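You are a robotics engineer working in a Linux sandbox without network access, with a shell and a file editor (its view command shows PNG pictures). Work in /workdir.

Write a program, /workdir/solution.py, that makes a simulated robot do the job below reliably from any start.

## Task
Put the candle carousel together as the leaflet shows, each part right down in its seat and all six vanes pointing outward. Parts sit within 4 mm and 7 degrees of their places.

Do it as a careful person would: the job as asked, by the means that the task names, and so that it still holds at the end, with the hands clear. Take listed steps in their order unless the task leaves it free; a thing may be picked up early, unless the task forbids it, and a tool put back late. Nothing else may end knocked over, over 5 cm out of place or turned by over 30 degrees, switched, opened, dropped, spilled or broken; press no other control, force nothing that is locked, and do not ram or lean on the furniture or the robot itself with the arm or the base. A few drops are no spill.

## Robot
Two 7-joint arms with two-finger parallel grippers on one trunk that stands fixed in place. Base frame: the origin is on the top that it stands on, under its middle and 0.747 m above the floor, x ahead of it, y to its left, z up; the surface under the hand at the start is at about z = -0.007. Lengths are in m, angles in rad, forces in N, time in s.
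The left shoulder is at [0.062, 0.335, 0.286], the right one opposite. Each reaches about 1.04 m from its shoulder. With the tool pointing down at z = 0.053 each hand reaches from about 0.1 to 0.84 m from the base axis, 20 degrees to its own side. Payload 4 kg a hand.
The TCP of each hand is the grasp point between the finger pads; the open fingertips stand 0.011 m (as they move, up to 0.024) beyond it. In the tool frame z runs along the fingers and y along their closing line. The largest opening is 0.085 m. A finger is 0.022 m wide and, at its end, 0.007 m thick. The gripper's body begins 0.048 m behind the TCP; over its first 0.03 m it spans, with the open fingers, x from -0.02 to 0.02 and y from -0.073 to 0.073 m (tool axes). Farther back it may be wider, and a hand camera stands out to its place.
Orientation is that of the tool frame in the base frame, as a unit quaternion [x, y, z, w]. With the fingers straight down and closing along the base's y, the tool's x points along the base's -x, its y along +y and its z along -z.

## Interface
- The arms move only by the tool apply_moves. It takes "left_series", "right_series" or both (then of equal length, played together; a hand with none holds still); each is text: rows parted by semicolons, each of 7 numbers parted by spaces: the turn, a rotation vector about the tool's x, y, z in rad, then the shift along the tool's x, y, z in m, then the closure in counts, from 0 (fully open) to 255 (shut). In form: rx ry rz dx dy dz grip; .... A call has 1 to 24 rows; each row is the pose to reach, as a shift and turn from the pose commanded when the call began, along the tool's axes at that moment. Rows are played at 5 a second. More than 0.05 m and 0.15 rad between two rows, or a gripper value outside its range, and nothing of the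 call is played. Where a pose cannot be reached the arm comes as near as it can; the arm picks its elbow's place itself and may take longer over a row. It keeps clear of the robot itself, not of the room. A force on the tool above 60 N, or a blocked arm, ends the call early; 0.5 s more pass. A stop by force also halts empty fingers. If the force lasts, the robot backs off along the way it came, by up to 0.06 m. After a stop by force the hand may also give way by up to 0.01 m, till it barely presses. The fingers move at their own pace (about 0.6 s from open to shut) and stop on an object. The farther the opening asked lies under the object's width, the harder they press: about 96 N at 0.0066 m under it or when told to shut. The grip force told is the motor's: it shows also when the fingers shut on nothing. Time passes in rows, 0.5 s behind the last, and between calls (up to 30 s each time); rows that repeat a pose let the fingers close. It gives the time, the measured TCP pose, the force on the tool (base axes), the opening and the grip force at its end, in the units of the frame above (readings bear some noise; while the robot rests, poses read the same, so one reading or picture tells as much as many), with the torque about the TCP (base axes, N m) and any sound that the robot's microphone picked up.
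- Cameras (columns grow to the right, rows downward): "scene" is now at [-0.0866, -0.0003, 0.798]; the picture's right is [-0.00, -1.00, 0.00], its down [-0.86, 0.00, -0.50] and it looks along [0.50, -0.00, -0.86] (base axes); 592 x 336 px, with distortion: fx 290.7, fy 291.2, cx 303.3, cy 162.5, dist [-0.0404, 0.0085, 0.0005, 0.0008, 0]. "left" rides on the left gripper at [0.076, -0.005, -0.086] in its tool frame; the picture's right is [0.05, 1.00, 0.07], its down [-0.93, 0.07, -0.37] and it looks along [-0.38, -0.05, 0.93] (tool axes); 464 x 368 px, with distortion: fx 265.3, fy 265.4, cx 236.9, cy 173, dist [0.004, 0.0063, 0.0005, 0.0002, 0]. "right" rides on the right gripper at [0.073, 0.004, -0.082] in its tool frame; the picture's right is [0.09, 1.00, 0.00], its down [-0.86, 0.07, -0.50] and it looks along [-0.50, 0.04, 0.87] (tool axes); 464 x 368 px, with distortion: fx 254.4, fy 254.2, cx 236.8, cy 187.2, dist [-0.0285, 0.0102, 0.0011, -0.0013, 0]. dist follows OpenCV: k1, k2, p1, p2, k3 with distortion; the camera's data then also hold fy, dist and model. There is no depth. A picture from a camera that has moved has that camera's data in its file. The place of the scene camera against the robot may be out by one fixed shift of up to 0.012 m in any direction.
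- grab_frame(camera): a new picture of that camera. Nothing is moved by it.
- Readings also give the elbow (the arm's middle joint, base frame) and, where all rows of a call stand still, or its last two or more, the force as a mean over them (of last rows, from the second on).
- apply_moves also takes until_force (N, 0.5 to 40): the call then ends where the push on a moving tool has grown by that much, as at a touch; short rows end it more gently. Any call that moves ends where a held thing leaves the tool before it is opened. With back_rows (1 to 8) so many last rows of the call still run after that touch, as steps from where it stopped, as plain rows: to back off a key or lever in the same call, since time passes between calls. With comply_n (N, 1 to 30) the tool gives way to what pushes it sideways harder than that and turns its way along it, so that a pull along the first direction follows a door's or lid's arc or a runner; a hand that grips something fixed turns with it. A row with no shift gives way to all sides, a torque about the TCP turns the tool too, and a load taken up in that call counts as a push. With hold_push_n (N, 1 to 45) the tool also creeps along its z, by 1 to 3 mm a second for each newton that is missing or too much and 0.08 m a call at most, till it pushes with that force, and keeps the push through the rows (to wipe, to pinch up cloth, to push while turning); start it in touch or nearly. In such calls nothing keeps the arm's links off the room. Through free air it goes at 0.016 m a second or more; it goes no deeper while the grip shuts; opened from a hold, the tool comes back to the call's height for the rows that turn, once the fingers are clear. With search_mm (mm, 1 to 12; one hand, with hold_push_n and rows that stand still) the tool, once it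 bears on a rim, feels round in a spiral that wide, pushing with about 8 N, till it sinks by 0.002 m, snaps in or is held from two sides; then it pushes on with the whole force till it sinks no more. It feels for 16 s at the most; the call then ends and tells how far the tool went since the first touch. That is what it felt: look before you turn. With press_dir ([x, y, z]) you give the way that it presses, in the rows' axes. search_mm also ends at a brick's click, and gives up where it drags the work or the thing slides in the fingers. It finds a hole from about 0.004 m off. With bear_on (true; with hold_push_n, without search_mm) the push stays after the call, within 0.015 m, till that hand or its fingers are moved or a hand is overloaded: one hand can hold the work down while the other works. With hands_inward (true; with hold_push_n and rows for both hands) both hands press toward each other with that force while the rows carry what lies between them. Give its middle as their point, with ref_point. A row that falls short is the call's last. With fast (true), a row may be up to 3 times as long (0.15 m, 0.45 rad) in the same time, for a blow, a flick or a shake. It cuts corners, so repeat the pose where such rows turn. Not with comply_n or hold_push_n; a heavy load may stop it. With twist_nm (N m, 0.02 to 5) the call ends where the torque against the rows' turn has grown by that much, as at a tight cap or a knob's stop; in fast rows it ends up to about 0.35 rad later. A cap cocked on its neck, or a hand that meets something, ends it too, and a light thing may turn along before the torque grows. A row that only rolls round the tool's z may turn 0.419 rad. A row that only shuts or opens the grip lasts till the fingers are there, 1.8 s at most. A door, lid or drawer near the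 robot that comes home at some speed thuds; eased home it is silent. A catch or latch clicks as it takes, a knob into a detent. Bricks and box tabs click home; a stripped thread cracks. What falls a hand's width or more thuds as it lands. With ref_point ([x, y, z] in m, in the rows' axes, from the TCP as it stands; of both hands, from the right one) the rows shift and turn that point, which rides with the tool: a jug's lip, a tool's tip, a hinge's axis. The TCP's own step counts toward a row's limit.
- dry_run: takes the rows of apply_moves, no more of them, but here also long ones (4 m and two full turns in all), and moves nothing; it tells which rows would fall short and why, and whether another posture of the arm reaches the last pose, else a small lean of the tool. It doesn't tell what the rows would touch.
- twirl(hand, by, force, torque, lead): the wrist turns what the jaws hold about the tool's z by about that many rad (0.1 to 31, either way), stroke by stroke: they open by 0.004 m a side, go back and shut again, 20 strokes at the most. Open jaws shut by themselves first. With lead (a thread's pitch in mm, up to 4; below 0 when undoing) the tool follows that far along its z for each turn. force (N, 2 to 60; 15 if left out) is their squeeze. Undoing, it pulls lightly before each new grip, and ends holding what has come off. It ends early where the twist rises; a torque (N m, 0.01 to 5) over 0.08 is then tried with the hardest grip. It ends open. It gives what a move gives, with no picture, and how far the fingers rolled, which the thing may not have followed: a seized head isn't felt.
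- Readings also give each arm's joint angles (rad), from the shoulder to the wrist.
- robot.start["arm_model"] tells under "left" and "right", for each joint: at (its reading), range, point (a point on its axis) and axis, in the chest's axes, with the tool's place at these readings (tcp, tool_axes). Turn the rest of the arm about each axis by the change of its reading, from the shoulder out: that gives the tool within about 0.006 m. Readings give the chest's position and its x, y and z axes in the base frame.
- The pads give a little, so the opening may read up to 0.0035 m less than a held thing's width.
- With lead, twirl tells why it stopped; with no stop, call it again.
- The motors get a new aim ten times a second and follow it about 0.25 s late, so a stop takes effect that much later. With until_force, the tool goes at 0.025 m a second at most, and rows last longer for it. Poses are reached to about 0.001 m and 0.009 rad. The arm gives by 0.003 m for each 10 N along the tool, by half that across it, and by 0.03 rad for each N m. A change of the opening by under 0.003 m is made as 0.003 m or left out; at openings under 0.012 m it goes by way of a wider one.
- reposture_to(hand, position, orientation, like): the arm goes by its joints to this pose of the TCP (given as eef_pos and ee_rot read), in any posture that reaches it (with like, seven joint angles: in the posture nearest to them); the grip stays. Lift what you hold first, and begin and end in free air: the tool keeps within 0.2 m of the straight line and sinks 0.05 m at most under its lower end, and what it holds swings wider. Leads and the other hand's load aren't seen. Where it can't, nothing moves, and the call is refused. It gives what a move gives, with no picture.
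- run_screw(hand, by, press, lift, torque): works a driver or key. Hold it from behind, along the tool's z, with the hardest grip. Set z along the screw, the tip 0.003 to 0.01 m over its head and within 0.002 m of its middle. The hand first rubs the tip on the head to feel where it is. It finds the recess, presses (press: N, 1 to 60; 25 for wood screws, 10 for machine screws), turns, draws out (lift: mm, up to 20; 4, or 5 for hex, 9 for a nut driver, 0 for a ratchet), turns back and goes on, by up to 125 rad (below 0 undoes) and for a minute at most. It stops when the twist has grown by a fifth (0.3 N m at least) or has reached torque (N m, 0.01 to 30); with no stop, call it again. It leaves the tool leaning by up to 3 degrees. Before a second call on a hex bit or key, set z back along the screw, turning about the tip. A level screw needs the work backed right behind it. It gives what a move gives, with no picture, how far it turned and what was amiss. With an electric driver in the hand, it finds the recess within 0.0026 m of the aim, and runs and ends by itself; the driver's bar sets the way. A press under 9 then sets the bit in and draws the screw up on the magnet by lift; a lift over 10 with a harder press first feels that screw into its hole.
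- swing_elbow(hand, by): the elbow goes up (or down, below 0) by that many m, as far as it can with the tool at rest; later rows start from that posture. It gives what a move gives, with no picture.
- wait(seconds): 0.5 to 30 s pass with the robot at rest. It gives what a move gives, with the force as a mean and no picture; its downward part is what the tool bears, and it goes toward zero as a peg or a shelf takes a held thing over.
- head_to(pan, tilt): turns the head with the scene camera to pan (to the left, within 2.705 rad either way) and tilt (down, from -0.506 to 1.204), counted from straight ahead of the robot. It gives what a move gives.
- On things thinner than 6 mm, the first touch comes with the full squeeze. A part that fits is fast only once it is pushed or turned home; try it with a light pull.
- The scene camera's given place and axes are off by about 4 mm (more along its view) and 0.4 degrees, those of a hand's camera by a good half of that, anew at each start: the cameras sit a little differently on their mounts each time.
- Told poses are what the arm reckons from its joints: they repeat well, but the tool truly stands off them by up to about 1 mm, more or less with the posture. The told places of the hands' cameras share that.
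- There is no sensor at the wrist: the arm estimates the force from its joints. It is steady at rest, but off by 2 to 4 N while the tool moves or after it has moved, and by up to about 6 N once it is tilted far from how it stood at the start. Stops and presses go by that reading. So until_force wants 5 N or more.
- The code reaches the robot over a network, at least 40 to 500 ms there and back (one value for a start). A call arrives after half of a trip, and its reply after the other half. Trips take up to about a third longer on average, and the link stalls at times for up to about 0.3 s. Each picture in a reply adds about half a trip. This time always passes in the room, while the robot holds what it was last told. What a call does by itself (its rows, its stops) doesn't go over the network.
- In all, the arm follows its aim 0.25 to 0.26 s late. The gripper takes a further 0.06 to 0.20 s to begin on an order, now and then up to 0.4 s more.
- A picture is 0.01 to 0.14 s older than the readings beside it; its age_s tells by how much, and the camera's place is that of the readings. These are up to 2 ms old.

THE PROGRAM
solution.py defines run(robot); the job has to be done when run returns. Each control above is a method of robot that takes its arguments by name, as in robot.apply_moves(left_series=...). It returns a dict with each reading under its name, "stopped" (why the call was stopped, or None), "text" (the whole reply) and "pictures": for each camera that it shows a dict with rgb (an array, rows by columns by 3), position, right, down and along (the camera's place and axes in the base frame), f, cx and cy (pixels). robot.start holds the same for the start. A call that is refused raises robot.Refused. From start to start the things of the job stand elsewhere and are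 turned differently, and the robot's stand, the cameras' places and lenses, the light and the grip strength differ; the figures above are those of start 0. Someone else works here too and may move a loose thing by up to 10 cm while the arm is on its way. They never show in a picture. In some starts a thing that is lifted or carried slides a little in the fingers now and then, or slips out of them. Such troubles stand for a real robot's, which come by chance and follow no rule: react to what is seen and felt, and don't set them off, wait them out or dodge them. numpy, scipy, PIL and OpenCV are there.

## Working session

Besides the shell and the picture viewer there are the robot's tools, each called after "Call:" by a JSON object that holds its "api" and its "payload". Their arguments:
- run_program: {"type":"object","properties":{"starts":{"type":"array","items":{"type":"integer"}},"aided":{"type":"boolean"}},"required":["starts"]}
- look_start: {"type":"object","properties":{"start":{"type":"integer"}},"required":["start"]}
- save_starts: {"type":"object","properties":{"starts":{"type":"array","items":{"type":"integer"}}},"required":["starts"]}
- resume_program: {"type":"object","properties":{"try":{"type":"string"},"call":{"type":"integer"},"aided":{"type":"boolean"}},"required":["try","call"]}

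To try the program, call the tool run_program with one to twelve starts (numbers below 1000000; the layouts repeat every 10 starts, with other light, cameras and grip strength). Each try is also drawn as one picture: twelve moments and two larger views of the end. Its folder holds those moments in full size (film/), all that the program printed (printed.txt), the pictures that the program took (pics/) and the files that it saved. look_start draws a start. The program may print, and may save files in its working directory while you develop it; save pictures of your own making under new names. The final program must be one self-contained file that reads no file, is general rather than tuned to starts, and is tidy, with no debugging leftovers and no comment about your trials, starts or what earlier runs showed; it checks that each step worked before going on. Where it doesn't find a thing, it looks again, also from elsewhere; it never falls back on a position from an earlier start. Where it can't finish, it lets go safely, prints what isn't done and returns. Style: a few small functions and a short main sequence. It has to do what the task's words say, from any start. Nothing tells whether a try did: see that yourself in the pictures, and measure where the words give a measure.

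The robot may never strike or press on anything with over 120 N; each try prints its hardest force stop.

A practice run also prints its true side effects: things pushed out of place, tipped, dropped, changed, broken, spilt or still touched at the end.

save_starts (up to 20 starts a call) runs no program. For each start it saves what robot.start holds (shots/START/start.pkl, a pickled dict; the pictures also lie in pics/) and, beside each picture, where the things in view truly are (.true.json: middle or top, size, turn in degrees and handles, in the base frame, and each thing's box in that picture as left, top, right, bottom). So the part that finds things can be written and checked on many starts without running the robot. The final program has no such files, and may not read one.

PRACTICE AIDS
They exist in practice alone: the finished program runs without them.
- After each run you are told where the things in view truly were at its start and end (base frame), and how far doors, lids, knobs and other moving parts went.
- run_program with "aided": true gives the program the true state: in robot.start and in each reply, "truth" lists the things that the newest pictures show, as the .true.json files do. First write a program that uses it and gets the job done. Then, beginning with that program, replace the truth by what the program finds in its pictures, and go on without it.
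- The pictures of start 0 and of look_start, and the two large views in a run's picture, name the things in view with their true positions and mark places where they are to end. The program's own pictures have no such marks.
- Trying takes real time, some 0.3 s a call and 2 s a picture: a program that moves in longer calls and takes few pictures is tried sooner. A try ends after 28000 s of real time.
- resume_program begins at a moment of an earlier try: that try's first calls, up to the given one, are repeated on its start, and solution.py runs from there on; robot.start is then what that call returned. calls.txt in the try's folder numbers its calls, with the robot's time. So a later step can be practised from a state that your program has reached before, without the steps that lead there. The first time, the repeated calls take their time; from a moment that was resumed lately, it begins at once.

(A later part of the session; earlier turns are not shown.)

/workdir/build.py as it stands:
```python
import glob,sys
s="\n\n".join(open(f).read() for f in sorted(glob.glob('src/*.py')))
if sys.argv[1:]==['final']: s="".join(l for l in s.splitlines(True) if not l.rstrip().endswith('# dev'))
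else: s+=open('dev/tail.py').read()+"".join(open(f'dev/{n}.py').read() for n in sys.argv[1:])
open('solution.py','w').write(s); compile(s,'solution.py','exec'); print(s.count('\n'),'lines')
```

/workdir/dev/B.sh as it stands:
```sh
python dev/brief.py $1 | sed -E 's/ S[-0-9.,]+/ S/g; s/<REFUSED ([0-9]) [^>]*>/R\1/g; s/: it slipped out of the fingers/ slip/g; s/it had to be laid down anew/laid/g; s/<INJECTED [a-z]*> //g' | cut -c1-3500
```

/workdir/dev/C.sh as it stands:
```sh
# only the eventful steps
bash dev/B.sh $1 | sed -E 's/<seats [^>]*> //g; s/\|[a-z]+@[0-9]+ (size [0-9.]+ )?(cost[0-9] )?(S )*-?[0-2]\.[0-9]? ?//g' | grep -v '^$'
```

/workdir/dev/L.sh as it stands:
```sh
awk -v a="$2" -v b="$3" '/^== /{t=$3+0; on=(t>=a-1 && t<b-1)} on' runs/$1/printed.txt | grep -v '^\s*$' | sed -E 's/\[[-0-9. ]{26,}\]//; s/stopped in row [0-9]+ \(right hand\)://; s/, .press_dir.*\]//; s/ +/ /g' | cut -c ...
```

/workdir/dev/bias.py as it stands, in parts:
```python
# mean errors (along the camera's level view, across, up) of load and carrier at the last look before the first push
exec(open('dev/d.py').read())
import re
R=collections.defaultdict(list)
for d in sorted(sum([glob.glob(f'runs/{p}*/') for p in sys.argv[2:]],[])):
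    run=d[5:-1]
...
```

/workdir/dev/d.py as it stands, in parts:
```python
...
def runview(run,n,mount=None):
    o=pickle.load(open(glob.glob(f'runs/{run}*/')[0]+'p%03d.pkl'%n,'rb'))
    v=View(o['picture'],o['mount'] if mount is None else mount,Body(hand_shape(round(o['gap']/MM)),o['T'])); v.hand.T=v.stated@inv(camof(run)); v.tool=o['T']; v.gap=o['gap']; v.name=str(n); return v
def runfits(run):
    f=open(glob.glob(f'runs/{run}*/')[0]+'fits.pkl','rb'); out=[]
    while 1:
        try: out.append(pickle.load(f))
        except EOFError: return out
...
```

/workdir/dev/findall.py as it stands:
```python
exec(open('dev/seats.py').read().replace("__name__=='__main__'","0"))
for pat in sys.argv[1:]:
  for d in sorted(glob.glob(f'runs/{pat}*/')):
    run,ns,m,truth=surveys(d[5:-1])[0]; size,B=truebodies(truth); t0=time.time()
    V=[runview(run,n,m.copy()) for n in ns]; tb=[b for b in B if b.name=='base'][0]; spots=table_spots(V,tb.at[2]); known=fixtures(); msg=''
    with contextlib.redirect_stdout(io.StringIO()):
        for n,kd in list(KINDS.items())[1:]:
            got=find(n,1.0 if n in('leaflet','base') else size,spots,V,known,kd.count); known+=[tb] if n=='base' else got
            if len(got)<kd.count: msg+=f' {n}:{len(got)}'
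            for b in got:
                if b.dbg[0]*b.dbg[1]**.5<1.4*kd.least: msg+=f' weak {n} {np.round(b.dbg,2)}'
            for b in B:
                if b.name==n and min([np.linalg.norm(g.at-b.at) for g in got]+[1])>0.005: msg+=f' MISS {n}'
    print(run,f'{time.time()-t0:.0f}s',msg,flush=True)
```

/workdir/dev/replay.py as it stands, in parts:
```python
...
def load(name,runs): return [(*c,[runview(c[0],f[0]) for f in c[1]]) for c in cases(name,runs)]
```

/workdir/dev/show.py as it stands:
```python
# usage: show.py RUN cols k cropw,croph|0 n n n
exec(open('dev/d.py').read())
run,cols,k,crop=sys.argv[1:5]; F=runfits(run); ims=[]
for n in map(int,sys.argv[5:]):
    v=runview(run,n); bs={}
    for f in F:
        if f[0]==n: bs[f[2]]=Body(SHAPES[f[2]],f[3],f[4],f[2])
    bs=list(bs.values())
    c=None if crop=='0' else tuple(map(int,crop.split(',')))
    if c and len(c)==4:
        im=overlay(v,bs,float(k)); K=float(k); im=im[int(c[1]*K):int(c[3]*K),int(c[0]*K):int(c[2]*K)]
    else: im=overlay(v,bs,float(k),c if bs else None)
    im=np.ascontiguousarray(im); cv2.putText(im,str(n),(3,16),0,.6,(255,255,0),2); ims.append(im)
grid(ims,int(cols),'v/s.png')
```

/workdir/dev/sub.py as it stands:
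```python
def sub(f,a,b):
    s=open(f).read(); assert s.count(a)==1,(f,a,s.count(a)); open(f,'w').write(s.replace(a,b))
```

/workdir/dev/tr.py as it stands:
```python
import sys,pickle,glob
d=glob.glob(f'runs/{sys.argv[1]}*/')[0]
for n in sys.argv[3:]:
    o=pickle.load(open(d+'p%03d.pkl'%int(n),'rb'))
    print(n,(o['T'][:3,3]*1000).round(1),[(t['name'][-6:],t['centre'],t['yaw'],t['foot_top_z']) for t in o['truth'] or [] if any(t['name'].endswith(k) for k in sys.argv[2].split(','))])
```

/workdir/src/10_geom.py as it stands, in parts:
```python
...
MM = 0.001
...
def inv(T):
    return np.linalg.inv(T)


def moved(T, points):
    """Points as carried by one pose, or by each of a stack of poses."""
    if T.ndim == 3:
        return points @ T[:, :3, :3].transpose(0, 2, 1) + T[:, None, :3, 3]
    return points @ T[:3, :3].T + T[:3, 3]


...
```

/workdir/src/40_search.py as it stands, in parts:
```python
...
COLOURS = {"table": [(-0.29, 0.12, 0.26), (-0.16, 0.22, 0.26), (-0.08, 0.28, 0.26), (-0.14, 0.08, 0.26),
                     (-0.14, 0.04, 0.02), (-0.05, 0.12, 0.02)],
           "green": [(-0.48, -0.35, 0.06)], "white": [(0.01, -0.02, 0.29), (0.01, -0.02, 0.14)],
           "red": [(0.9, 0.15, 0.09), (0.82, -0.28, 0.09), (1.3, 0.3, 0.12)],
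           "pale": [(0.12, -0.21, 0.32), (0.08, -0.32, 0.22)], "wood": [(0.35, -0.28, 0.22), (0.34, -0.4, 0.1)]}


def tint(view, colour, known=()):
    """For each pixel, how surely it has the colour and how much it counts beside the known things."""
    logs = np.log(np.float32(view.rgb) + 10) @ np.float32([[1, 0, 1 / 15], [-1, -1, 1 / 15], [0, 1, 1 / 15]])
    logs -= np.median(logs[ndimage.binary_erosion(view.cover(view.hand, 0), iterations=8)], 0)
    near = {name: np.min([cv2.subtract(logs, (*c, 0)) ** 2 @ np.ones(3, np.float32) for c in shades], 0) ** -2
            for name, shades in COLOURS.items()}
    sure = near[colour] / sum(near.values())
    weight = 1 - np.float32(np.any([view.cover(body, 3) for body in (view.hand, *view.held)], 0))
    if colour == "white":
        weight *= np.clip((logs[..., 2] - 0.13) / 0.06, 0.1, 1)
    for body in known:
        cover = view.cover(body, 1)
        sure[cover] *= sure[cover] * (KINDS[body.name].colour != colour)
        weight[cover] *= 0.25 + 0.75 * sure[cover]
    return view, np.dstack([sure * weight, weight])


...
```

```bash
cd /workdir && export OMP_NUM_THREADS=1 OPENBLAS_NUM_THREADS=1 && python - <<'E'
exec(open('dev/sub.py').read())
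f='src/40_search.py'
sub(f,'''"wood": [(0.35, -0.28, 0.22), (0.34, -0.4, 0.1)]}
''','''"wood": [(0.35, -0.28, 0.22), (0.34, -0.4, 0.1)]}
# Pale wood in full light is nearly white, so this shade counts only where pale wood is looked for.
GLARE = (0.09, -0.12, 0.36)
''')
sub(f,'''    near = {name: np.min(''','''    colours = {**COLOURS, "pale": COLOURS["pale"] + [GLARE] * (colour == "pale")}
    near = {name: np.min(''')
sub(f,"in COLOURS.items()}","in colours.items()}")
E
python build.py; pkill -f findall; (python dev/findall.py 029 030 > /tmp/o1 2>&1 &) ; (python dev/findall.py 028 027 > /tmp/o2 2>&1 &); sleep 1
```

```text
1392 lines
```

Call:
{"api": "run_program", "payload": {"starts": [190,191,192,193,194,195,196,197,198,199], "aided": true}}

```text
start 190: the program ran to its end; ended at 1018 s after 462 calls; force stops 0; side effects: none; picture: runs/031_start190/film.png
truly, at the start (base frame, m): carousel base middle [0.391, -0.154, 0.013], turned 137.0 degrees; turntable middle [0.209, -0.06, 0.066], turned 142.0 degrees; toy fir middle [0.165, 0.245, 0.021], turned 160.0 degrees; toy snowman middle [0.337, 0.068, 0.02], turned -177.0 degrees; turned post middle [0.417, 0.069, 0.055], turned 99.0 degrees; turned post middle [0.374, 0.015, 0.055], turned 115.0 degrees; cross beam middle [0.555, -0.102, -0.002], turned 142.0 degrees; small candle middle [0.259, 0.102, 0.025], turned 96.0 degrees; small candle middle [0.361, 0.183, 0.025], turned 116.0 degrees; small candle middle [0.375, 0.125, 0.025], turned 95.0 degrees; small candle middle [0.316, 0.167, 0.025], turned 140.0 degrees; vane hub middle [0.484, -0.326, 0.005], turned -156.0 degrees; vane middle [0.698, -0.294, 0.013], turned -46.0 degrees; vane middle [0.661, -0.33, 0.013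], turned -46.0 degrees; vane middle [0.623, -0.366, 0.013], turned -46.0 degrees; vane middle [0.586, -0.401, 0.013], turned -46.0 degrees
truly, at the end (base frame, m): carousel base middle [0.391, -0.151, 0.013], turned 137.0 degrees; turntable middle [0.391, -0.151, 0.085], turned 106.0 degrees; toy snowman middle [0.362, -0.16, 0.047], turned 156.0 degrees; turned post middle [0.338, -0.102, 0.071], turned 55.0 degrees; turned post middle [0.444, -0.2, 0.071], turned 76.0 degrees; cross beam middle [0.392, -0.151, 0.124], turned 137.0 degrees; small candle middle [0.375, -0.223, 0.044], turned -26.0 degrees; small candle middle [0.462, -0.13, 0.044], turned 87.0 degrees; small candle middle [0.321, -0.173, 0.044], turned -176.0 degrees; small candle middle [0.408, -0.079, 0.044], turned 64.0 degrees; vane hub middle [0.391, -0.151, 0.153], turned -116.0 degrees; vane middle [0.327, -0.155, 0.162], turned -176.0 degrees; vane middle [0.455, -0.148, 0.165], turned 4.0 degrees; vane middle [0.42, -0.094, 0.164], turned 63.0 degrees; vane middle [0.362, -0.209, 0.163], turned -116.0 degrees; vane middle [0.355, -0.098, 0.163], turned 123.0 degrees

start 191: the program ran to its end; ended at 1093 s after 441 calls; force stops 0; side effects: none; picture: runs/031_start191/film.png
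truly, at the start (base frame, m): carousel base middle [0.416, -0.053, 0.018], turned 146.0 degrees; turntable middle [0.205, 0.044, 0.073], turned 164.0 degrees; toy fir middle [0.159, 0.152, 0.027], turned -58.0 degrees; toy snowman middle [0.124, -0.099, 0.026], turned 76.0 degrees; turned post middle [0.332, 0.106, 0.062], turned 157.0 degrees; turned post middle [0.41, 0.163, 0.062], turned 121.0 degrees; cross beam middle [0.538, 0.043, 0.003], turned 143.0 degrees; small candle middle [0.363, 0.151, 0.031], turned 129.0 degrees; small candle middle [0.262, 0.178, 0.031], turned 129.0 degrees; small candle middle [0.327, 0.244, 0.031], turned 141.0 degrees; small candle middle [0.304, 0.159, 0.031], turned 167.0 degrees; vane hub middle [0.528, -0.196, 0.01], turned -47.0 degrees; vane middle [0.767, -0.171, 0.019], turned -46.0 degrees; vane middle [0.729, -0.208, 0.019], turned -46.0 degrees; vane middle [0.69, -0.245, 0.019], turned -46.0 degrees; vane middle [0.651, -0.282, 0.019], turned -46.0 degrees
truly, at the end (base frame, m): carousel base middle [0.416, -0.053, 0.018], turned 146.0 degrees; turntable middle [0.416, -0.052, 0.094], turned 140.0 degrees; toy snowman middle [0.396, -0.077, 0.054], turned -26.0 degrees; turned post middle [0.354, -0.011, 0.079], turned 116.0 degrees; turned post middle [0.478, -0.095, 0.079], turned 82.0 degrees; cross beam middle [0.416, -0.053, 0.134], turned 146.0 degrees; small candle middle [0.422, 0.024, 0.05], turned -40.0 degrees; small candle middle [0.347, -0.086, 0.05], turned -12.0 degrees; small candle middle [0.485, -0.019, 0.05], turned 61.0 degrees; small candle middle [0.41, -0.129, 0.05], turned -21.0 degrees; vane hub middle [0.416, -0.052, 0.164], turned -49.0 degrees; vane middle [0.482, -0.039,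 0.175], turned 11.0 degrees; vane middle [0.372, -0.002, 0.175], turned 131.0 degrees; vane middle [0.35, -0.066, 0.175], turned -169.0 degrees; vane middle [0.438, 0.011, 0.175], turned 71.0 degrees; vane middle [0.46, -0.103, 0.176], turned -49.0 degrees

start 192: the program ran to its end; ended at 849 s after 439 calls; force stops 0; side effects: none; picture: runs/031_start192/film.png
truly, at the start (base frame, m): carousel base middle [0.389, -0.102, 0.014], turned 127.0 degrees; turntable middle [0.198, 0.04, 0.067], turned 150.0 degrees; toy fir middle [0.217, -0.204, 0.023], turned 32.0 degrees; toy snowman middle [0.191, 0.189, 0.022], turned 158.0 degrees; turned post middle [0.325, 0.063, 0.056], turned 142.0 degrees; turned post middle [0.26, 0.144, 0.056], turned 163.0 degrees; cross beam middle [0.565, 0.002, 0.0], turned 117.0 degrees; small candle middle [0.436, 0.146, 0.027], turned 166.0 degrees; small candle middle [0.365, 0.198, 0.027], turned 107.0 degrees; small candle middle [0.334, 0.13, 0.027], turned 165.0 degrees; small candle middle [0.306, 0.245, 0.027], turned 159.0 degrees; vane hub middle [0.488, -0.244, 0.006], turned 172.0 degrees; vane middle [0.729, -0.369, 0.001], turned 26.0 degrees; vane middle [0.716, -0.2, 0.015], turned -44.0 degrees; vane middle [0.68, -0.237, 0.015], turned -44.0 degrees; vane middle [0.644, -0.274, 0.015], turned -44.0 degrees
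truly, at the end (base frame, m): carousel base middle [0.391, -0.101, 0.014], turned 127.0 degrees; turntable middle [0.391, -0.101, 0.087], turned 136.0 degrees; toy snowman middle [0.37, -0.123, 0.048], turned 129.0 degrees; turned post middle [0.348, -0.044, 0.073], turned 160.0 degrees; turned post middle [0.434, -0.159, 0.073], turned 94.0 degrees; cross beam middle [0.391, -0.101, 0.125], turned -53.0 degrees; small candle middle [0.464, -0.092, 0.045], turned 84.0 degrees; small candle middle [0.362, -0.169, 0.045], turned 149.0 degrees; small candle middle [0.42, -0.034, 0.045], turned 175.0 degrees; small candle middle [0.317, -0.11, 0.045], turned 48.0 degrees; vane hub middle [0.391, -0.101, 0.154], turned -111.0 degrees; vane middle [0.414, -0.041, 0.165], turned 69.0 degrees; vane middle [0.454, -0.091, 0.165], turned 9.0 degrees; vane middle [0.327, -0.111, 0.165], turned -171.0 degrees; vane middle [0.431, -0.152, 0.166], turned -51.0 degrees; vane middle [0.35, -0.051, 0.165], turned 129.0 degrees

start 193: the program ran to its end; ended at 1030 s after 436 calls; force stops 0; side effects: none; picture: runs/031_start193/film.png
truly, at the start (base frame, m): carousel base middle [0.383, -0.082, 0.019], turned -58.0 degrees; turntable middle [0.096, -0.105, 0.076], turned 62.0 degrees; toy fir middle [0.237, 0.193, 0.028], turned 108.0 degrees; toy snowman middle [0.143, 0.045, 0.027], turned -69.0 degrees; turned post middle [0.414, 0.103, 0.064], turned 171.0 degrees; turned post middle [0.228, 0.066, 0.064], turned 142.0 degrees; cross beam middle [0.573, 0.0, 0.004], turned 138.0 degrees; small candle middle [0.258, 0.131, 0.032], turned 165.0 degrees; small candle middle [0.32, 0.142, 0.032], turned 127.0 degrees; small candle middle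 [0.33, 0.101, 0.032], turned 104.0 degrees; small candle middle [0.279, 0.244, 0.032], turned 125.0 degrees; vane hub middle [0.584, -0.161, 0.011], turned -142.0 degrees; vane middle [0.769, -0.173, 0.02], turned -46.0 degrees; vane middle [0.729, -0.211, 0.02], turned -46.0 degrees; vane middle [0.689, -0.249, 0.02], turned -46.0 degrees; vane middle [0.649, -0.288, 0.02], turned -46.0 degrees
truly, at the end (base frame, m): carousel base middle [0.383, -0.081, 0.019], turned -58.0 degrees; turntable middle [0.383, -0.082, 0.097], turned -4.0 degrees; toy snowman middle [0.385, -0.049, 0.056], turned 53.0 degrees; turned post middle [0.342, -0.016, 0.082], turned -175.0 degrees; turned post middle [0.425, -0.147, 0.082], turned 80.0 degrees; cross beam middle [0.383, -0.081, 0.138], turned -58.0 degrees; small candle middle [0.462, -0.078, 0.052], turned -174.0 degrees; small candle middle [0.42, -0.011, 0.052], turned 65.0 degrees; small candle middle [0.346, -0.151, 0.052], turned 70.0 degrees; small candle middle [0.304, -0.084, 0.052], turned 111.0 degrees; vane hub middle [0.383, -0.081, 0.169], turned -119.0 degrees; vane middle [0.419, -0.14, 0.182], turned -59.0 degrees; vane middle [0.417, -0.021, 0.18], turned 61.0 degrees; vane middle [0.349, -0.141, 0.182], turned -119.0 degrees; vane middle [0.347, -0.022, 0.18], turned 121.0 degrees; vane middle [0.452, -0.08, 0.181], turned 1.0 degrees

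start 194: the program ran to its end; ended at 1098 s after 491 calls; force stops 0; side effects: none; picture: runs/031_start194/film.png
truly, at the start (base frame, m): carousel base middle [0.449, -0.05, 0.013], turned 154.0 degrees; turntable middle [0.155, -0.133, 0.068], turned -155.0 degrees; toy fir middle [0.187, 0.209, 0.022], turned -134.0 degrees; toy snowman middle [0.281, 0.182, 0.02], turned -28.0 degrees; turned post middle [0.332, 0.051, 0.056], turned 113.0 degrees; turned post middle [0.356, 0.101, 0.056], turned 126.0 degrees; cross beam middle [0.527, 0.083, -0.002], turned -36.0 degrees; small candle middle [0.431, 0.192, 0.026], turned 134.0 degrees; small candle middle [0.373, 0.134, 0.026], turned 110.0 degrees; small candle middle [0.314, 0.217, 0.026], turned 176.0 degrees; small candle middle [0.23, 0.202, 0.026], turned 158.0 degrees; vane hub middle [0.661, -0.071, 0.004], turned -1.0 degrees; vane middle [0.872, -0.24, -0.001], turned -73.0 degrees; vane middle [0.735, -0.175, 0.014], turned -39.0 degrees; vane middle [0.701, -0.217, 0.014], turned -39.0 degrees; vane middle [0.667, -0.258, 0.014], turned -39.0 degrees
truly, at the end (base frame, m): carousel base middle [0.449, -0.051, 0.013], turned 154.0 degrees; turntable middle [0.449, -0.051, 0.088], turned 164.0 degrees; toy fir middle [0.44, -0.081, 0.05], turned -126.0 degrees; toy snowman middle [0.458, -0.021, 0.048], turned 161.0 degrees; turned post middle [0.516, -0.084, 0.073], turned 83.0 degrees; turned post middle [0.382, -0.017, 0.073], turned 92.0 degrees; cross beam middle [0.449, -0.05, 0.128], turned -26.0 degrees; small candle middle [0.513, -0.008, 0.045], turned 82.0 degrees; small candle middle [0.454, -0.127, 0.045], turned -4.0 degrees; small candle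 middle [0.444, 0.026, 0.045], turned -129.0 degrees; small candle middle [0.385, -0.093, 0.045], turned 75.0 degrees; vane hub middle [0.449, -0.051, 0.158], turned 65.0 degrees; vane middle [0.478, 0.009, 0.17], turned 65.0 degrees; vane middle [0.412, 0.004, 0.17], turned 125.0 degrees; vane middle [0.421, -0.111, 0.169], turned -115.0 degrees; vane middle [0.516, -0.046, 0.169], turned 5.0 degrees

start 195: the program ran to its end; ended at 977 s after 437 calls; force stops 0; side effects: none; picture: runs/031_start195/film.png
truly, at the start (base frame, m): carousel base middle [0.34, -0.17, 0.013], turned 118.0 degrees; turntable middle [0.137, -0.064, 0.069], turned -52.0 degrees; toy fir middle [0.059, 0.078, 0.022], turned 149.0 degrees; toy snowman middle [0.129, 0.077, 0.021], turned 95.0 degrees; turned post middle [0.288, 0.035, 0.058], turned 159.0 degrees; turned post middle [0.207, 0.071, 0.058], turned 160.0 degrees; cross beam middle [0.432, -0.01, -0.002], turned -37.0 degrees; small candle middle [0.337, 0.062, 0.026], turned 162.0 degrees; small candle middle [0.263, 0.004, 0.026], turned 104.0 degrees; small candle middle [0.265, 0.066, 0.026], turned 173.0 degrees; small candle middle [0.254, 0.155, 0.026], turned 131.0 degrees; vane hub middle [0.598, -0.117, 0.005], turned -99.0 degrees; vane middle [0.764, -0.232, -0.001], turned -22.0 degrees; vane middle [0.663, -0.244, 0.014], turned -40.0 degrees; vane middle [0.628, -0.286, 0.014], turned -40.0 degrees; vane middle [0.593, -0.329, 0.014], turned -40.0 degrees
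truly, at the end (base frame, m): carousel base middle [0.339, -0.17, 0.013], turned 118.0 degrees; turntable middle [0.339, -0.17, 0.09], turned 0.0 degrees; toy fir middle [0.339, -0.138, 0.051], turned 179.0 degrees; toy snowman middle [0.339, -0.202, 0.049], turned -52.0 degrees; turned post middle [0.303, -0.103, 0.075], turned 163.0 degrees; turned post middle [0.375, -0.237, 0.075], turned 85.0 degrees; cross beam middle [0.339, -0.17, 0.131], turned 118.0 degrees; small candle middle [0.381, -0.104, 0.046], turned 147.0 degrees; small candle middle [0.298, -0.237, 0.046], turned -95.0 degrees; small candle middle [0.261, -0.167, 0.046], turned 58.0 degrees; small candle middle [0.417, -0.173, 0.046], turned 110.0 degrees; vane hub middle [0.339, -0.17, 0.162], turned -122.0 degrees; vane middle [0.372, -0.23, 0.173], turned -62.0 degrees; vane middle [0.307, -0.11, 0.173], turned 118.0 degrees; vane middle [0.271, -0.168, 0.173], turned 178.0 degrees; vane middle [0.408, -0.172, 0.173], turned -2.0 degrees

start 196: the program ran to its end; ended at 1050 s after 536 calls; force stops 0; side effects: none; picture: runs/031_start196/film.png
truly, at the start (base frame, m): carousel base middle [0.414, -0.212, 0.011], turned -9.0 degrees; turntable middle [0.191, -0.073, 0.065], turned -1.0 degrees; toy fir middle [0.158, 0.077, 0.02], turned 135.0 degrees; toy snowman middle [0.259, 0.079, 0.019], turned 9.0 degrees; turned post middle [0.285, 0.022, 0.054], turned 121.0 degrees; turned post middle [0.212, 0.043, 0.054], turned 168.0 degrees; cross beam middle [0.443, 0.025, -0.004], turned -34.0 degrees; small candle middle [0.399, -0.003, 0.024], turned 161.0 degrees; small candle middle [0.311, 0.073, 0.024], turned 121.0 degrees; small candle middle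 [0.189, 0.132, 0.024], turned 157.0 degrees; small candle middle [0.079, 0.149, 0.024], turned 165.0 degrees; vane hub middle [0.563, -0.074, 0.003], turned -149.0 degrees; vane middle [0.773, -0.219, 0.012], turned -45.0 degrees; vane middle [0.736, -0.257, 0.012], turned -45.0 degrees; vane middle [0.698, -0.294, 0.012], turned -45.0 degrees; vane middle [0.661, -0.332, 0.012], turned -45.0 degrees
truly, at the end (base frame, m): carousel base middle [0.413, -0.21, 0.011], turned -9.0 degrees; turntable middle [0.413, -0.21, 0.085], turned -13.0 degrees; toy fir middle [0.42, -0.18, 0.047], turned 129.0 degrees; toy snowman middle [0.406, -0.241, 0.046], turned 154.0 degrees; turned post middle [0.486, -0.222, 0.071], turned 93.0 degrees; turned post middle [0.34, -0.198, 0.071], turned 123.0 degrees; cross beam middle [0.414, -0.21, 0.125], turned -9.0 degrees; small candle middle [0.461, -0.152, 0.043], turned 132.0 degrees; small candle middle [0.44, -0.281, 0.043], turned 86.0 degrees; small candle middle [0.365, -0.269, 0.043], turned 91.0 degrees; small candle middle [0.387, -0.139, 0.043], turned -95.0 degrees; vane hub middle [0.413, -0.21, 0.155], turned -108.0 degrees; vane middle [0.434, -0.147, 0.165], turned 72.0 degrees; vane middle [0.369, -0.161, 0.166], turned 132.0 degrees; vane middle [0.478, -0.196, 0.165], turned 12.0 degrees; vane middle [0.458, -0.259, 0.166], turned -48.0 degrees

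start 197: the program ran to its end; ended at 1109 s after 549 calls; force stops 0; side effects: none; picture: runs/031_start197/film.png
truly, at the start (base frame, m): carousel base middle [0.38, -0.15, 0.014], turned 166.0 degrees; turntable middle [0.14, -0.052, 0.069], turned 156.0 degrees; toy fir middle [0.337, 0.19, 0.023], turned -82.0 degrees; toy snowman middle [0.079, 0.129, 0.022], turned -108.0 degrees; turned post middle [0.259, -0.019, 0.057], turned 139.0 degrees; turned post middle [0.286, 0.048, 0.057], turned 155.0 degrees; cross beam middle [0.467, -0.012, 0.0], turned 140.0 degrees; small candle middle [0.359, 0.079, 0.027], turned 121.0 degrees; small candle middle [0.251, 0.082, 0.027], turned 107.0 degrees; small candle middle [0.149, 0.133, 0.027], turned 110.0 degrees; small candle middle [0.211, 0.159, 0.027], turned 151.0 degrees; vane hub middle [0.624, -0.107, 0.006], turned 154.0 degrees; vane middle [0.723, -0.257, 0.015], turned -42.0 degrees; vane middle [0.687, -0.296, 0.015], turned -42.0 degrees; vane middle [0.652, -0.335, 0.015], turned -42.0 degrees; vane middle [0.616, -0.374, 0.015], turned -42.0 degrees
truly, at the end (base frame, m): carousel base middle [0.38, -0.15, 0.014], turned 166.0 degrees; turntable middle [0.38, -0.15, 0.088], turned -175.0 degrees; toy fir middle [0.377, -0.119, 0.051], turned 0.0 degrees; turned post middle [0.308, -0.132, 0.074], turned 114.0 degrees; turned post middle [0.451, -0.168, 0.074], turned 117.0 degrees; cross beam middle [0.38, -0.149, 0.128], turned 166.0 degrees; small candle middle [0.432, -0.095, 0.046], turned 51.0 degrees; small candle middle [0.401, -0.222, 0.046], turned -71.0 degrees; small candle middle [0.359, -0.077, 0.046], turned 79.0 degrees; small candle middle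 [0.328, -0.204, 0.046], turned 79.0 degrees; vane hub middle [0.38, -0.15, 0.158], turned -177.0 degrees; vane middle [0.314, -0.153, 0.168], turned -177.0 degrees; vane middle [0.446, -0.146, 0.169], turned 3.0 degrees; vane middle [0.41, -0.091, 0.168], turned 63.0 degrees; vane middle [0.35, -0.208, 0.17], turned -117.0 degrees; vane middle [0.344, -0.094, 0.167], turned 123.0 degrees

start 198: the program ran to its end; ended at 895 s after 442 calls; force stops 0; side effects: none; picture: runs/031_start198/film.png
truly, at the start (base frame, m): carousel base middle [0.403, -0.11, 0.011], turned 148.0 degrees; turntable middle [0.185, -0.07, 0.068], turned 32.0 degrees; toy fir middle [0.107, 0.252, 0.021], turned 100.0 degrees; toy snowman middle [0.238, 0.11, 0.019], turned -120.0 degrees; turned post middle [0.275, 0.047, 0.056], turned 177.0 degrees; turned post middle [0.187, 0.054, 0.056], turned 153.0 degrees; cross beam middle [0.475, 0.034, -0.004], turned 150.0 degrees; small candle middle [0.341, 0.09, 0.025], turned 120.0 degrees; small candle middle [0.298, 0.126, 0.025], turned 148.0 degrees; small candle middle [0.191, 0.116, 0.025], turned 123.0 degrees; small candle middle [0.24, 0.17, 0.025], turned 112.0 degrees; vane hub middle [0.619, -0.076, 0.003], turned -16.0 degrees; vane middle [0.846, -0.246, -0.003], turned -31.0 degrees; vane middle [0.721, -0.243, 0.012], turned -43.0 degrees; vane middle [0.684, -0.283, 0.012], turned -43.0 degrees; vane middle [0.646, -0.323, 0.012], turned -43.0 degrees
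truly, at the end (base frame, m): carousel base middle [0.403, -0.11, 0.011], turned 148.0 degrees; turntable middle [0.403, -0.11, 0.088], turned 26.0 degrees; turned post middle [0.468, -0.149, 0.073], turned 140.0 degrees; turned post middle [0.339, -0.069, 0.073], turned 112.0 degrees; cross beam middle [0.404, -0.109, 0.129], turned 148.0 degrees; small candle middle [0.405, -0.032, 0.044], turned 92.0 degrees; small candle middle [0.335, -0.147, 0.044], turned 103.0 degrees; small candle middle [0.401, -0.187, 0.044], turned 124.0 degrees; small candle middle [0.472, -0.072, 0.044], turned 17.0 degrees; vane hub middle [0.403, -0.11, 0.16], turned 1.0 degrees; vane middle [0.438, -0.168, 0.171], turned -59.0 degrees; vane middle [0.368, -0.051, 0.171], turned 121.0 degrees; vane middle [0.436, -0.05, 0.172], turned 61.0 degrees; vane middle [0.369, -0.169, 0.17], turned -119.0 degrees; vane middle [0.471, -0.109, 0.172], turned 1.0 degrees; vane middle [0.335, -0.111, 0.17], turned -179.0 degrees

start 199: the program ran to its end; ended at 922 s after 435 calls; force stops 0; side effects: none; picture: runs/031_start199/film.png
truly, at the start (base frame, m): carousel base middle [0.429, -0.122, 0.015], turned 156.0 degrees; turntable middle [0.126, -0.087, 0.07], turned 105.0 degrees; toy fir middle [0.392, 0.073, 0.024], turned 45.0 degrees; toy snowman middle [0.427, 0.164, 0.022], turned 35.0 degrees; turned post middle [0.441, 0.1, 0.058], turned 134.0 degrees; turned post middle [0.22, 0.027, 0.058], turned 113.0 degrees; cross beam middle [0.55, 0.02, 0.0], turned 132.0 degrees; small candle middle [0.473, 0.147, 0.028], turned 134.0 degrees; small candle middle [0.29, 0.055, 0.028], turned 130.0 degrees; small candle middle [0.367, 0.213, 0.028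], turned 162.0 degrees; small candle middle [0.319, 0.229, 0.028], turned 96.0 degrees; vane hub middle [0.652, -0.087, 0.006], turned -142.0 degrees; vane middle [0.768, -0.213, 0.016], turned -49.0 degrees; vane middle [0.727, -0.248, 0.015], turned -49.0 degrees; vane middle [0.686, -0.283, 0.016], turned -49.0 degrees; vane middle [0.645, -0.318, 0.015], turned -49.0 degrees
truly, at the end (base frame, m): carousel base middle [0.429, -0.121, 0.015], turned 156.0 degrees; turntable middle [0.429, -0.121, 0.09], turned 139.0 degrees; toy fir middle [0.45, -0.098, 0.052], turned -61.0 degrees; toy snowman middle [0.408, -0.145, 0.05], turned 177.0 degrees; turned post middle [0.36, -0.091, 0.076], turned 108.0 degrees; turned post middle [0.498, -0.152, 0.076], turned 76.0 degrees; cross beam middle [0.43, -0.121, 0.131], turned 156.0 degrees; small candle middle [0.367, -0.167, 0.047], turned -151.0 degrees; small candle middle [0.437, -0.198, 0.047], turned 31.0 degrees; small candle middle [0.491, -0.076, 0.047], turned 104.0 degrees; small candle middle [0.421, -0.045, 0.047], turned -118.0 degrees; vane hub middle [0.429, -0.122, 0.161], turned -112.0 degrees; vane middle [0.496, -0.113, 0.173], turned 8.0 degrees; vane middle [0.404, -0.184, 0.171], turned -112.0 degrees; vane middle [0.362, -0.131, 0.172], turned -172.0 degrees; vane middle [0.47, -0.175, 0.172], turned -52.0 degrees
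```

```bash
cd /workdir && export OMP_NUM_THREADS=1 OPENBLAS_NUM_THREADS=1 && bash dev/C.sh 031 | sed -E 's/\|vane@[0-9]+ cost4[0-9] (S )*-?[0-2]\.[0-9]? ?//g' | cut -c1-800; cat /tmp/o1 /tmp/o2 | awk 'NF>2'; wc -l /tmp/o1 /tmp/o2 | head -2
```

```text
# runs/031_start190/  |post@499 10.9 12.7 -0.1 |hub@592 <hub slip> |vane@749 16.6 2.4 |vane@796 cost7 16.9 2.9 
# runs/031_start191/  |vane@798 S S S 5.1 2.4 
# runs/031_start192/  |vane@649 cost12 0. |vane@695 cost10 S S S -3.7 
# runs/031_start193/  
# runs/031_start194/  |snow@224 5.5 -1. |vane@915 cost40 cost6 <vane: laid> 
# runs/031_start195/  |vane@774 cost10 1.6 |vane@873 cost10 0.9 
# runs/031_start196/  |vane@630 16. 14.7 2. |vane@678 cost11 1.3 |vane@804 cost3 37.1 37.4 37.3 37.7 37.6 37.4 37.6 36.8 37.6 37.5 37.5 37.5 37.3 37.5 37. 37.4 37.5 37.5 37.4 37.1 37.6 <vane: it does not go down into its seat> 
# runs/031_start197/  |snow@214 R2 R1 R0 -0.1 |vane@662 17.4 3.5 3.7 3.2 3.2 5.5 3.6 3.3 |vane@726 cost8 S 35.9 36.2 35.9 36.2 36. 36.1 36.3 36. 36.3 36.1 36.3 36.3 36.3 36.3 S 36.4 36.4 36.5 36.3 36.2 36.6 36.4 <vane: it does not go down into its seat> 
# runs/031_start198/  |fir@149 cost5 R3 R2 R1 R0 -1.5 |vane@642 16.8 1.9 |vane@689 cost7 3.6 0.6 
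# runs/031_start199/  |fir@157 5.8 7.7 -1.9 |snow@222 R3 -0.6 
028_start140 36s  MISS base
027_start140 78s  MISS base
027_start142 70s  MISS base
 18 /tmp/o1
 16 /tmp/o2
```

```bash
cd /workdir && export OMP_NUM_THREADS=1 OPENBLAS_NUM_THREADS=1 && bash dev/L.sh 031_start196 804 810 150 | sed -n 8,26p; echo;  bash dev/L.sh 031_start197 726 730 150 | sed -n 8,27p
```

```text
 mv t=823 [ 744. -192. 41.] e [-0.3 0.5 -0.4] [-0.1 -0.1 -0.1] F [-0.5, -1.4, -2.5] gap 25.2 {'until_force': 6} 
 mv t=824 [ 744. -192. 41.] e [-0.3 0.7 -0.4] [-0.1 -0.1 -0.1] F [0.0, -1.3, -2.1] gap 9.7 
 gap 0.0097 0.0095 Hold(point=(13, 0, 5.6), width=9.6, reach=3.6, slack=8, yaw=0, roll=0)
 p126 gripped vane q 0.00 0.00 [0.6 0.1 0. ] [ 0.1 -0.3 0.8]
 mv t=826 [ 745. -193. 67.] e [0.8 0.4 0.7] [-0.1 0. -0.2] F [0.4, -1.6, -2.5] gap 9.7 
 mv t=827 [ 721. -198. 258.] e [-0.5 0.4 -0.5] [-0.3 0.2 -0.1] F [0.3, -0.6, -4.0] gap 9.7 
 mv t=842 [ 430. -188. 262.] e [-0.4 0.7 -0.2] [-0.1 0.1 0.3] F [-1.8, -1.3, -3.3] gap 9.7 swing 
 p127 in hand load q 0.76 0.76
 p127 carrier base q 0.49 0.49 [0. 0.4 0. ] [-0. 0. -0.1]
 p127 carrier hub q 0.39 0.39 [-0.2 0.3 -0.2] [ 0.1 -0.4 -0.1]
 mv t=844 [ 429. -188. 259.] e [-0.1 0.1 0.4] [ 0.1 0. -0.1] F [2.5, -1.8, -4.5] gap 9.7 swing 
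 mv t=845 [ 429. -188. 239.] e [-0.3 0.1 -0.1] [0.1 0. 0. ] F [-0.2, -1.1, -3.3] gap 9.7 
 p128 in hand load q 0.81 0.81
 p128 carrier hub q 0.41 0.41 [ 0.1 -0.1 -0. ] [ 0.3 -0.3 0.3]
 mv t=847 [ 430. -188. 231.] e [ 0.5 0.6 15.4] [-0.2 -0.1 -0.2] F [-0.7, -3.0, -0.5] gap 9.7 {'until_force': 7} the force on the tool changed by as mu
 p129 in hand load q 0.80 0.80
 p129 carrier hub q 0.35 0.35 [ 0.6 -0.8 -0. ] [-0.1 2.2 -0.2]
 mv t=849 [ 430. -188. 231.] e [-1.7 0.8 16.2] [-0.1 -1.9 0.2] F [-1.1, -1.4, 0.3] gap 9.7 {'until_force': 7} the force on the tool changed by as much
 mv t=851 [ 432. -189. 230.] e [-0.2 -0. 20.8] [-0.4 -0.5 0.1] F [0.2, -1.5, -0.6] gap 9.7 {'until_force': 7} the force on the tool changed by as much

 mv t=739 [ 630. -314. 46.] e [0.2 0. 0.3] [-0.1 -0.2 -0.3] F [0.6, -0.8, -1.2] gap 25.2 {'until_force': 6} 
 mv t=740 [ 631. -313. 46.] e [0.4 0.1 0.2] [ 0. -0.3 -0.3] F [0.8, -0.7, -1.2] gap 9.5 
 gap 0.0095 0.0095 Hold(point=(13, 0, 5.6), width=9.6, reach=3.6, slack=8, yaw=0, roll=0)
 p106 gripped vane q 0.00 0.00 [-0.2 0.4 -0.1] [0. 0. 0.1]
 mv t=742 [ 630. -313. 70.] e [-0.2 0.3 -0.6] [ 0. -0.3 -0.3] F [0.6, -2.1, -3.9] gap 9.5 
 mv t=744 [ 630. -313. 260.] e [-0.4 0.6 0.1] [ 0. -0.3 -0.3] F [0.7, 0.2, -3.4] gap 9.5 
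 mv t=750 [ 361. -180. 263.] e [ 0. 0.3 -0.3] [-0.3 -0. 0.3] F [-0.1, -1.4, -1.0] gap 9.5 swing 
 p107 in hand load q 0.71 0.71
 p107 carrier base q 0.45 0.45 [ 0.7 0.4 -0. ] [-0. -0. -0.1]
 p107 carrier hub q 0.48 0.48 [-0.7 -0.1 -0.1] [ 0.5 -0.1 0.2]
 mv t=752 [ 362. -180. 261.] e [0.7 0.6 0.2] [-0.1 -0.2 0.1] F [0.5, -0.8, -1.1] gap 9.5 swing 
 mv t=753 [ 361. -180. 242.] e [-0.2 0.4 -0.4] [-0.1 -0.1 0.1] F [0.4, -0.1, -1.4] gap 9.5 
 p108 in hand load q 0.82 0.86 SLIDE [ 0. 0.2 -2. ]
 p108 carrier hub q 0.42 0.42 [-0.2 0. 0. ] [-0.1 0.1 -0.2]
 mv t=756 [ 361. -180. 233.] e [ 0.7 0.8 14.3] [-0.7 0.5 0.1] F [0.1, -2.6, 0.8] gap 9.5 {'until_force': 7} the force on the tool changed by as much a
 p109 in hand load q 0.78 0.78
 p109 carrier hub q 0.30 0.30 [-0.7 0.5 0. ] [-0.2 -0.4 0. ]
 mv t=757 [ 362. -179. 233.] e [ 1.6 -0. 14.1] [ 1.3 -0.4 0.1] F [-0.8, -3.3, 1.2] gap 9.5 {'until_force': 7} the force on the tool changed by as much
 mv t=759 [ 360. -180. 233.] e [-0.3 -0.4 21.1] [0. 0.1 0.1] F [0.5, -2.0, -0.4] gap 9.5 {'until_force': 7} the force on the tool changed by as much a
 PUSH vane 0 [-0.4 -0.4 35.9]
```

```bash
cd /workdir && export OMP_NUM_THREADS=1 OPENBLAS_NUM_THREADS=1 && python dev/show.py 031_start196 3 1 0 128 129 130 && cp v/s.png v/a.png && python dev/show.py 031_start197 3 1 0 108 109 110 && python - <<'E'
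import cv2,numpy as np,pickle
a,b=cv2.imread('v/a.png'),cv2.imread('v/s.png'); cv2.imwrite('v/s.png',np.vstack([a,b]))
for r,n in (('031_start196',129),('031_start197',109)):
    o=pickle.load(open(f'runs/{r}/p{n}.pkl','rb')); print(o['T'].round(3),o['picture']['position'])
E
python dev/tr.py 031_start196 vane,hub 128 129 | cut -c1-450;  python dev/tr.py 031_start197 vane,hub 108 109 | cut -c1-450
```

```text
[[-0.599 -0.792  0.118  0.43 ]
 [-0.777  0.611  0.153 -0.188]
 [-0.193  0.    -0.981  0.231]
 [ 0.     0.     0.     1.   ]] [ 0.3712 -0.2678  0.2988]
[[ 0.476  0.873  0.107  0.361]
 [ 0.857 -0.488  0.164 -0.18 ]
 [ 0.195  0.013 -0.981  0.233]
 [ 0.     0.     0.     1.   ]] [ 0.396  -0.1264  0.3335]
128 [ 429.1 -187.9  239.2] [('ne hub', [0.413, -0.21, 0.155], -128.0, [0.142, 0.168]), ('vane', [0.454, -0.156, 0.212], 52.0, [0.195, 0.23]), ('vane', [0.388, -0.149, 0.166], 112.0, [0.148, 0.184]), ('vane', [0.478, -0.22, 0.167], -8.0, [0.15, 0.184]), ('vane', [0.437, -0.272, 0.166], -68.0, [0.148, 0.184])]
129 [ 429.6 -187.7  230.8] [('ne hub', [0.414, -0.211, 0.155], -128.0, [0.141, 0.169]), ('vane', [0.454, -0.156, 0.204], 52.0, [0.187, 0.222]), ('vane', [0.39, -0.15, 0.168], 112.0, [0.152, 0.185]), ('vane', [0.48, -0.22, 0.164], -8.0, [0.144, 0.183]), ('vane', [0.439, -0.273, 0.164], -68.0, [0.145, 0.184])]
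108 [ 361.  -179.9  241.9] [('ne hub', [0.38, -0.15, 0.158], -179.0, [0.145, 0.17]), ('vane', [0.314, -0.151, 0.168], -179.0, [0.15, 0.186]), ('vane', [0.445, -0.148, 0.169], 1.0, [0.152, 0.187]), ('vane', [0.346, -0.208, 0.214], -119.0, [0.197, 0.231]), ('vane', [0.299, -0.183, 0.207], -119.0, [0.187, 0.226])]
109 [ 361.4 -179.7  232.9] [('ne hub', [0.379, -0.149, 0.158], -179.0, [0.144, 0.171]), ('vane', [0.312, -0.15, 0.167], -179.0, [0.149, 0.186]), ('vane', [0.444, -0.148, 0.172], 1.0, [0.156, 0.187]), ('vane', [0.347, -0.207, 0.204], -119.0, [0.188, 0.22]), ('vane', [0.3, -0.182, 0.2], -119.0, [0.18, 0.22])]
```

View /workdir/v/s.png

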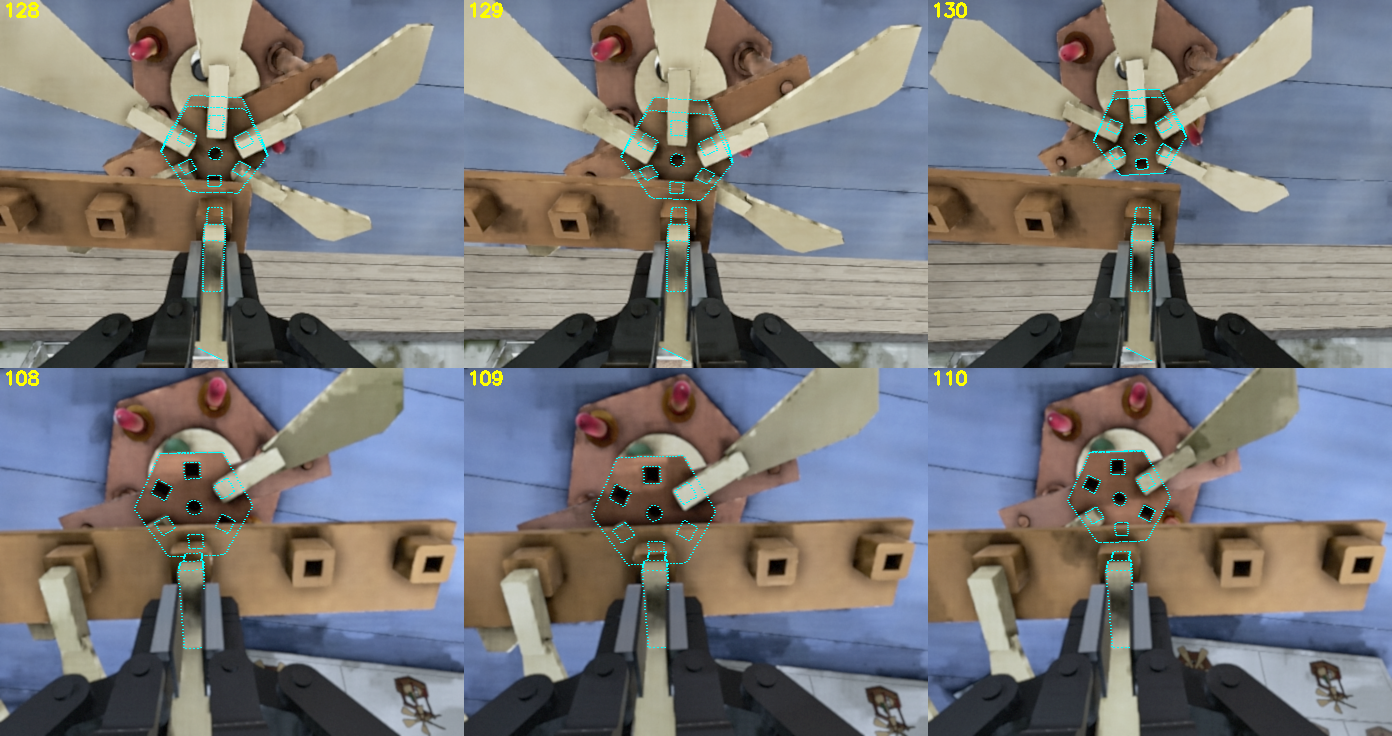

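```bash
cd /workdir && export OMP_NUM_THREADS=1 OPENBLAS_NUM_THREADS=1 && cat > dev/rack.py <<'E'
exec(open('dev/d.py').read())
rows=[]
for d in sorted(sum([glob.glob(f'runs/{p}*/') for p in sys.argv[1:]],[])):
    run=d[5:-1]
    if not os.path.exists(d+'fits.pkl'): continue
    P=lambda n:pickle.load(open(d+'p%03d.pkl'%n,'rb'))
    for n,what,name,T,size,before in runfits(run):
        if what!='gripped' or name!='vane' or T[2,2]<0.99: continue
        o=P(n); H=o['T']; rel=inv(T)@H; pitch=np.degrees(np.arcsin(rel[0,2])); yaw=np.sign(rel[0,0])
        c=moved(T,np.array([0.047,0,0])); vs=lambda o:[t for t in o['truth'] or [] if t['name']=='vane']
        me=lambda o:[(t['tilt'],t['yaw']) for t in vs(o) if np.linalg.norm(t['centre']-c)<0.01]
        nb=[t for t in vs(o) if 0.02<np.linalg.norm(t['centre']-c) and t['centre'][2]<0.05 and t['tilt']<9]
        later=[t for k in range(1,7) if os.path.exists(d+'p%03d.pkl'%(n+k)) for t in vs(P(n+k))]
        shift=max([min([np.linalg.norm(np.subtract(t['centre'],u['centre'])) for u in vs(P(n+5))]+[1]) for t in nb]+[0]) if os.path.exists(d+'p%03d.pkl'%(n+5)) else 0
        roll=np.degrees(np.arcsin(H[2,1]))*np.sign(rel[1,1])
        rows.append((run,n,round(pitch),yaw,round((o['gap']-9.6*MM*size)/MM,1),round(roll,1),me(P(n-1)),me(o),round(shift/MM)))
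A=np.array([r[2:6] for r in rows]); print(len(rows),'roll pct',np.percentile(A[:,3],[0,5,25,50,75,95,100]),'gap',np.percentile(A[:,2],[0,5,25,50,75,95,100]),collections.Counter((int(round(r[2],-1)),int(r[3])) for r in rows))
for r in rows:
    if 2<r[-1]<40 or (r[0],r[1]) in (('031_start196',126),('031_start197',106),('028_start140',105)) or abs(r[5])>2.6: print(*r)
E
python dev/rack.py 027 028 029 030 031
```

```text
235 roll pct [-5.3 -3.  -1.4 -0.5 -0.1  0.4  2.4] gap [-0.4 -0.2  0.   0.   0.1  0.3  0.5] Counter({(0, -1): 147, (-30, -1): 56, (10, -1): 18, (-10, -1): 8, (-20, -1): 2, (-30, 1): 1, (0, 1): 1, (40, -1): 1, (30, -1): 1})
027_start142 103 0 -1.0 -0.0 -2.9 [(3, -44.0)] [(3, -44.0)] 0
027_start142 180 0 1.0 -0.0 -5.3 [] [] 0
027_start144 121 -30 -1.0 -0.1 -3.0 [] [] 0
028_start140 105 -30 -1.0 0.2 0.0 [] [] 1
028_start142 124 -30 -1.0 -0.0 -3.3 [] [] 1
028_start142 131 -30 -1.0 -0.0 -3.3 [] [] 1
028_start150 99 0 -1.0 0.0 -3.0 [(3, -46.0)] [(3, -46.0)] 1
028_start159 108 0 -1.0 0.5 -2.8 [(3, -49.0)] [(2, -49.0)] 2
029_start160 92 0 -1.0 0.3 -3.5 [(3, -46.0)] [(3, -46.0)] 0
029_start160 120 -30 -1.0 0.3 -2.7 [(3, -46.0)] [(2, -47.0)] 0
029_start167 141 -30 -1.0 0.5 -3.1 [] [] 0
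030_start172 105 -30 -1.0 0.3 -3.4 [] [] 0
030_start172 119 -30 -1.0 0.3 -3.0 [(3, -44.0)] [(2, -45.0)] 0
031_start190 103 0 -1.0 0.5 -4.2 [(3, -46.0)] [(2, -46.0)] 1
031_start190 110 0 -1.0 0.5 -4.6 [(3, -46.0)] [(2, -45.0)] 1
031_start190 117 0 -1.0 0.5 -3.9 [(3, -46.0)] [(2, -45.0)] 0
031_start190 124 -30 -1.0 0.5 -3.9 [] [] 0
031_start194 112 -30 -1.0 0.1 -2.9 [] [] 0
031_start196 126 10 -1.0 0.2 0.5 [(3, -45.0)] [(3, -45.0)] 0
031_start197 106 -10 -1.0 0.0 -0.6 [(3, -42.0)] [(3, -42.0)] 326
031_start199 98 0 -1.0 0.4 -2.7 [(3, -49.0)] [(2, -48.0)] 1
031_start199 105 0 -1.0 0.4 -3.0 [] [] 1
```

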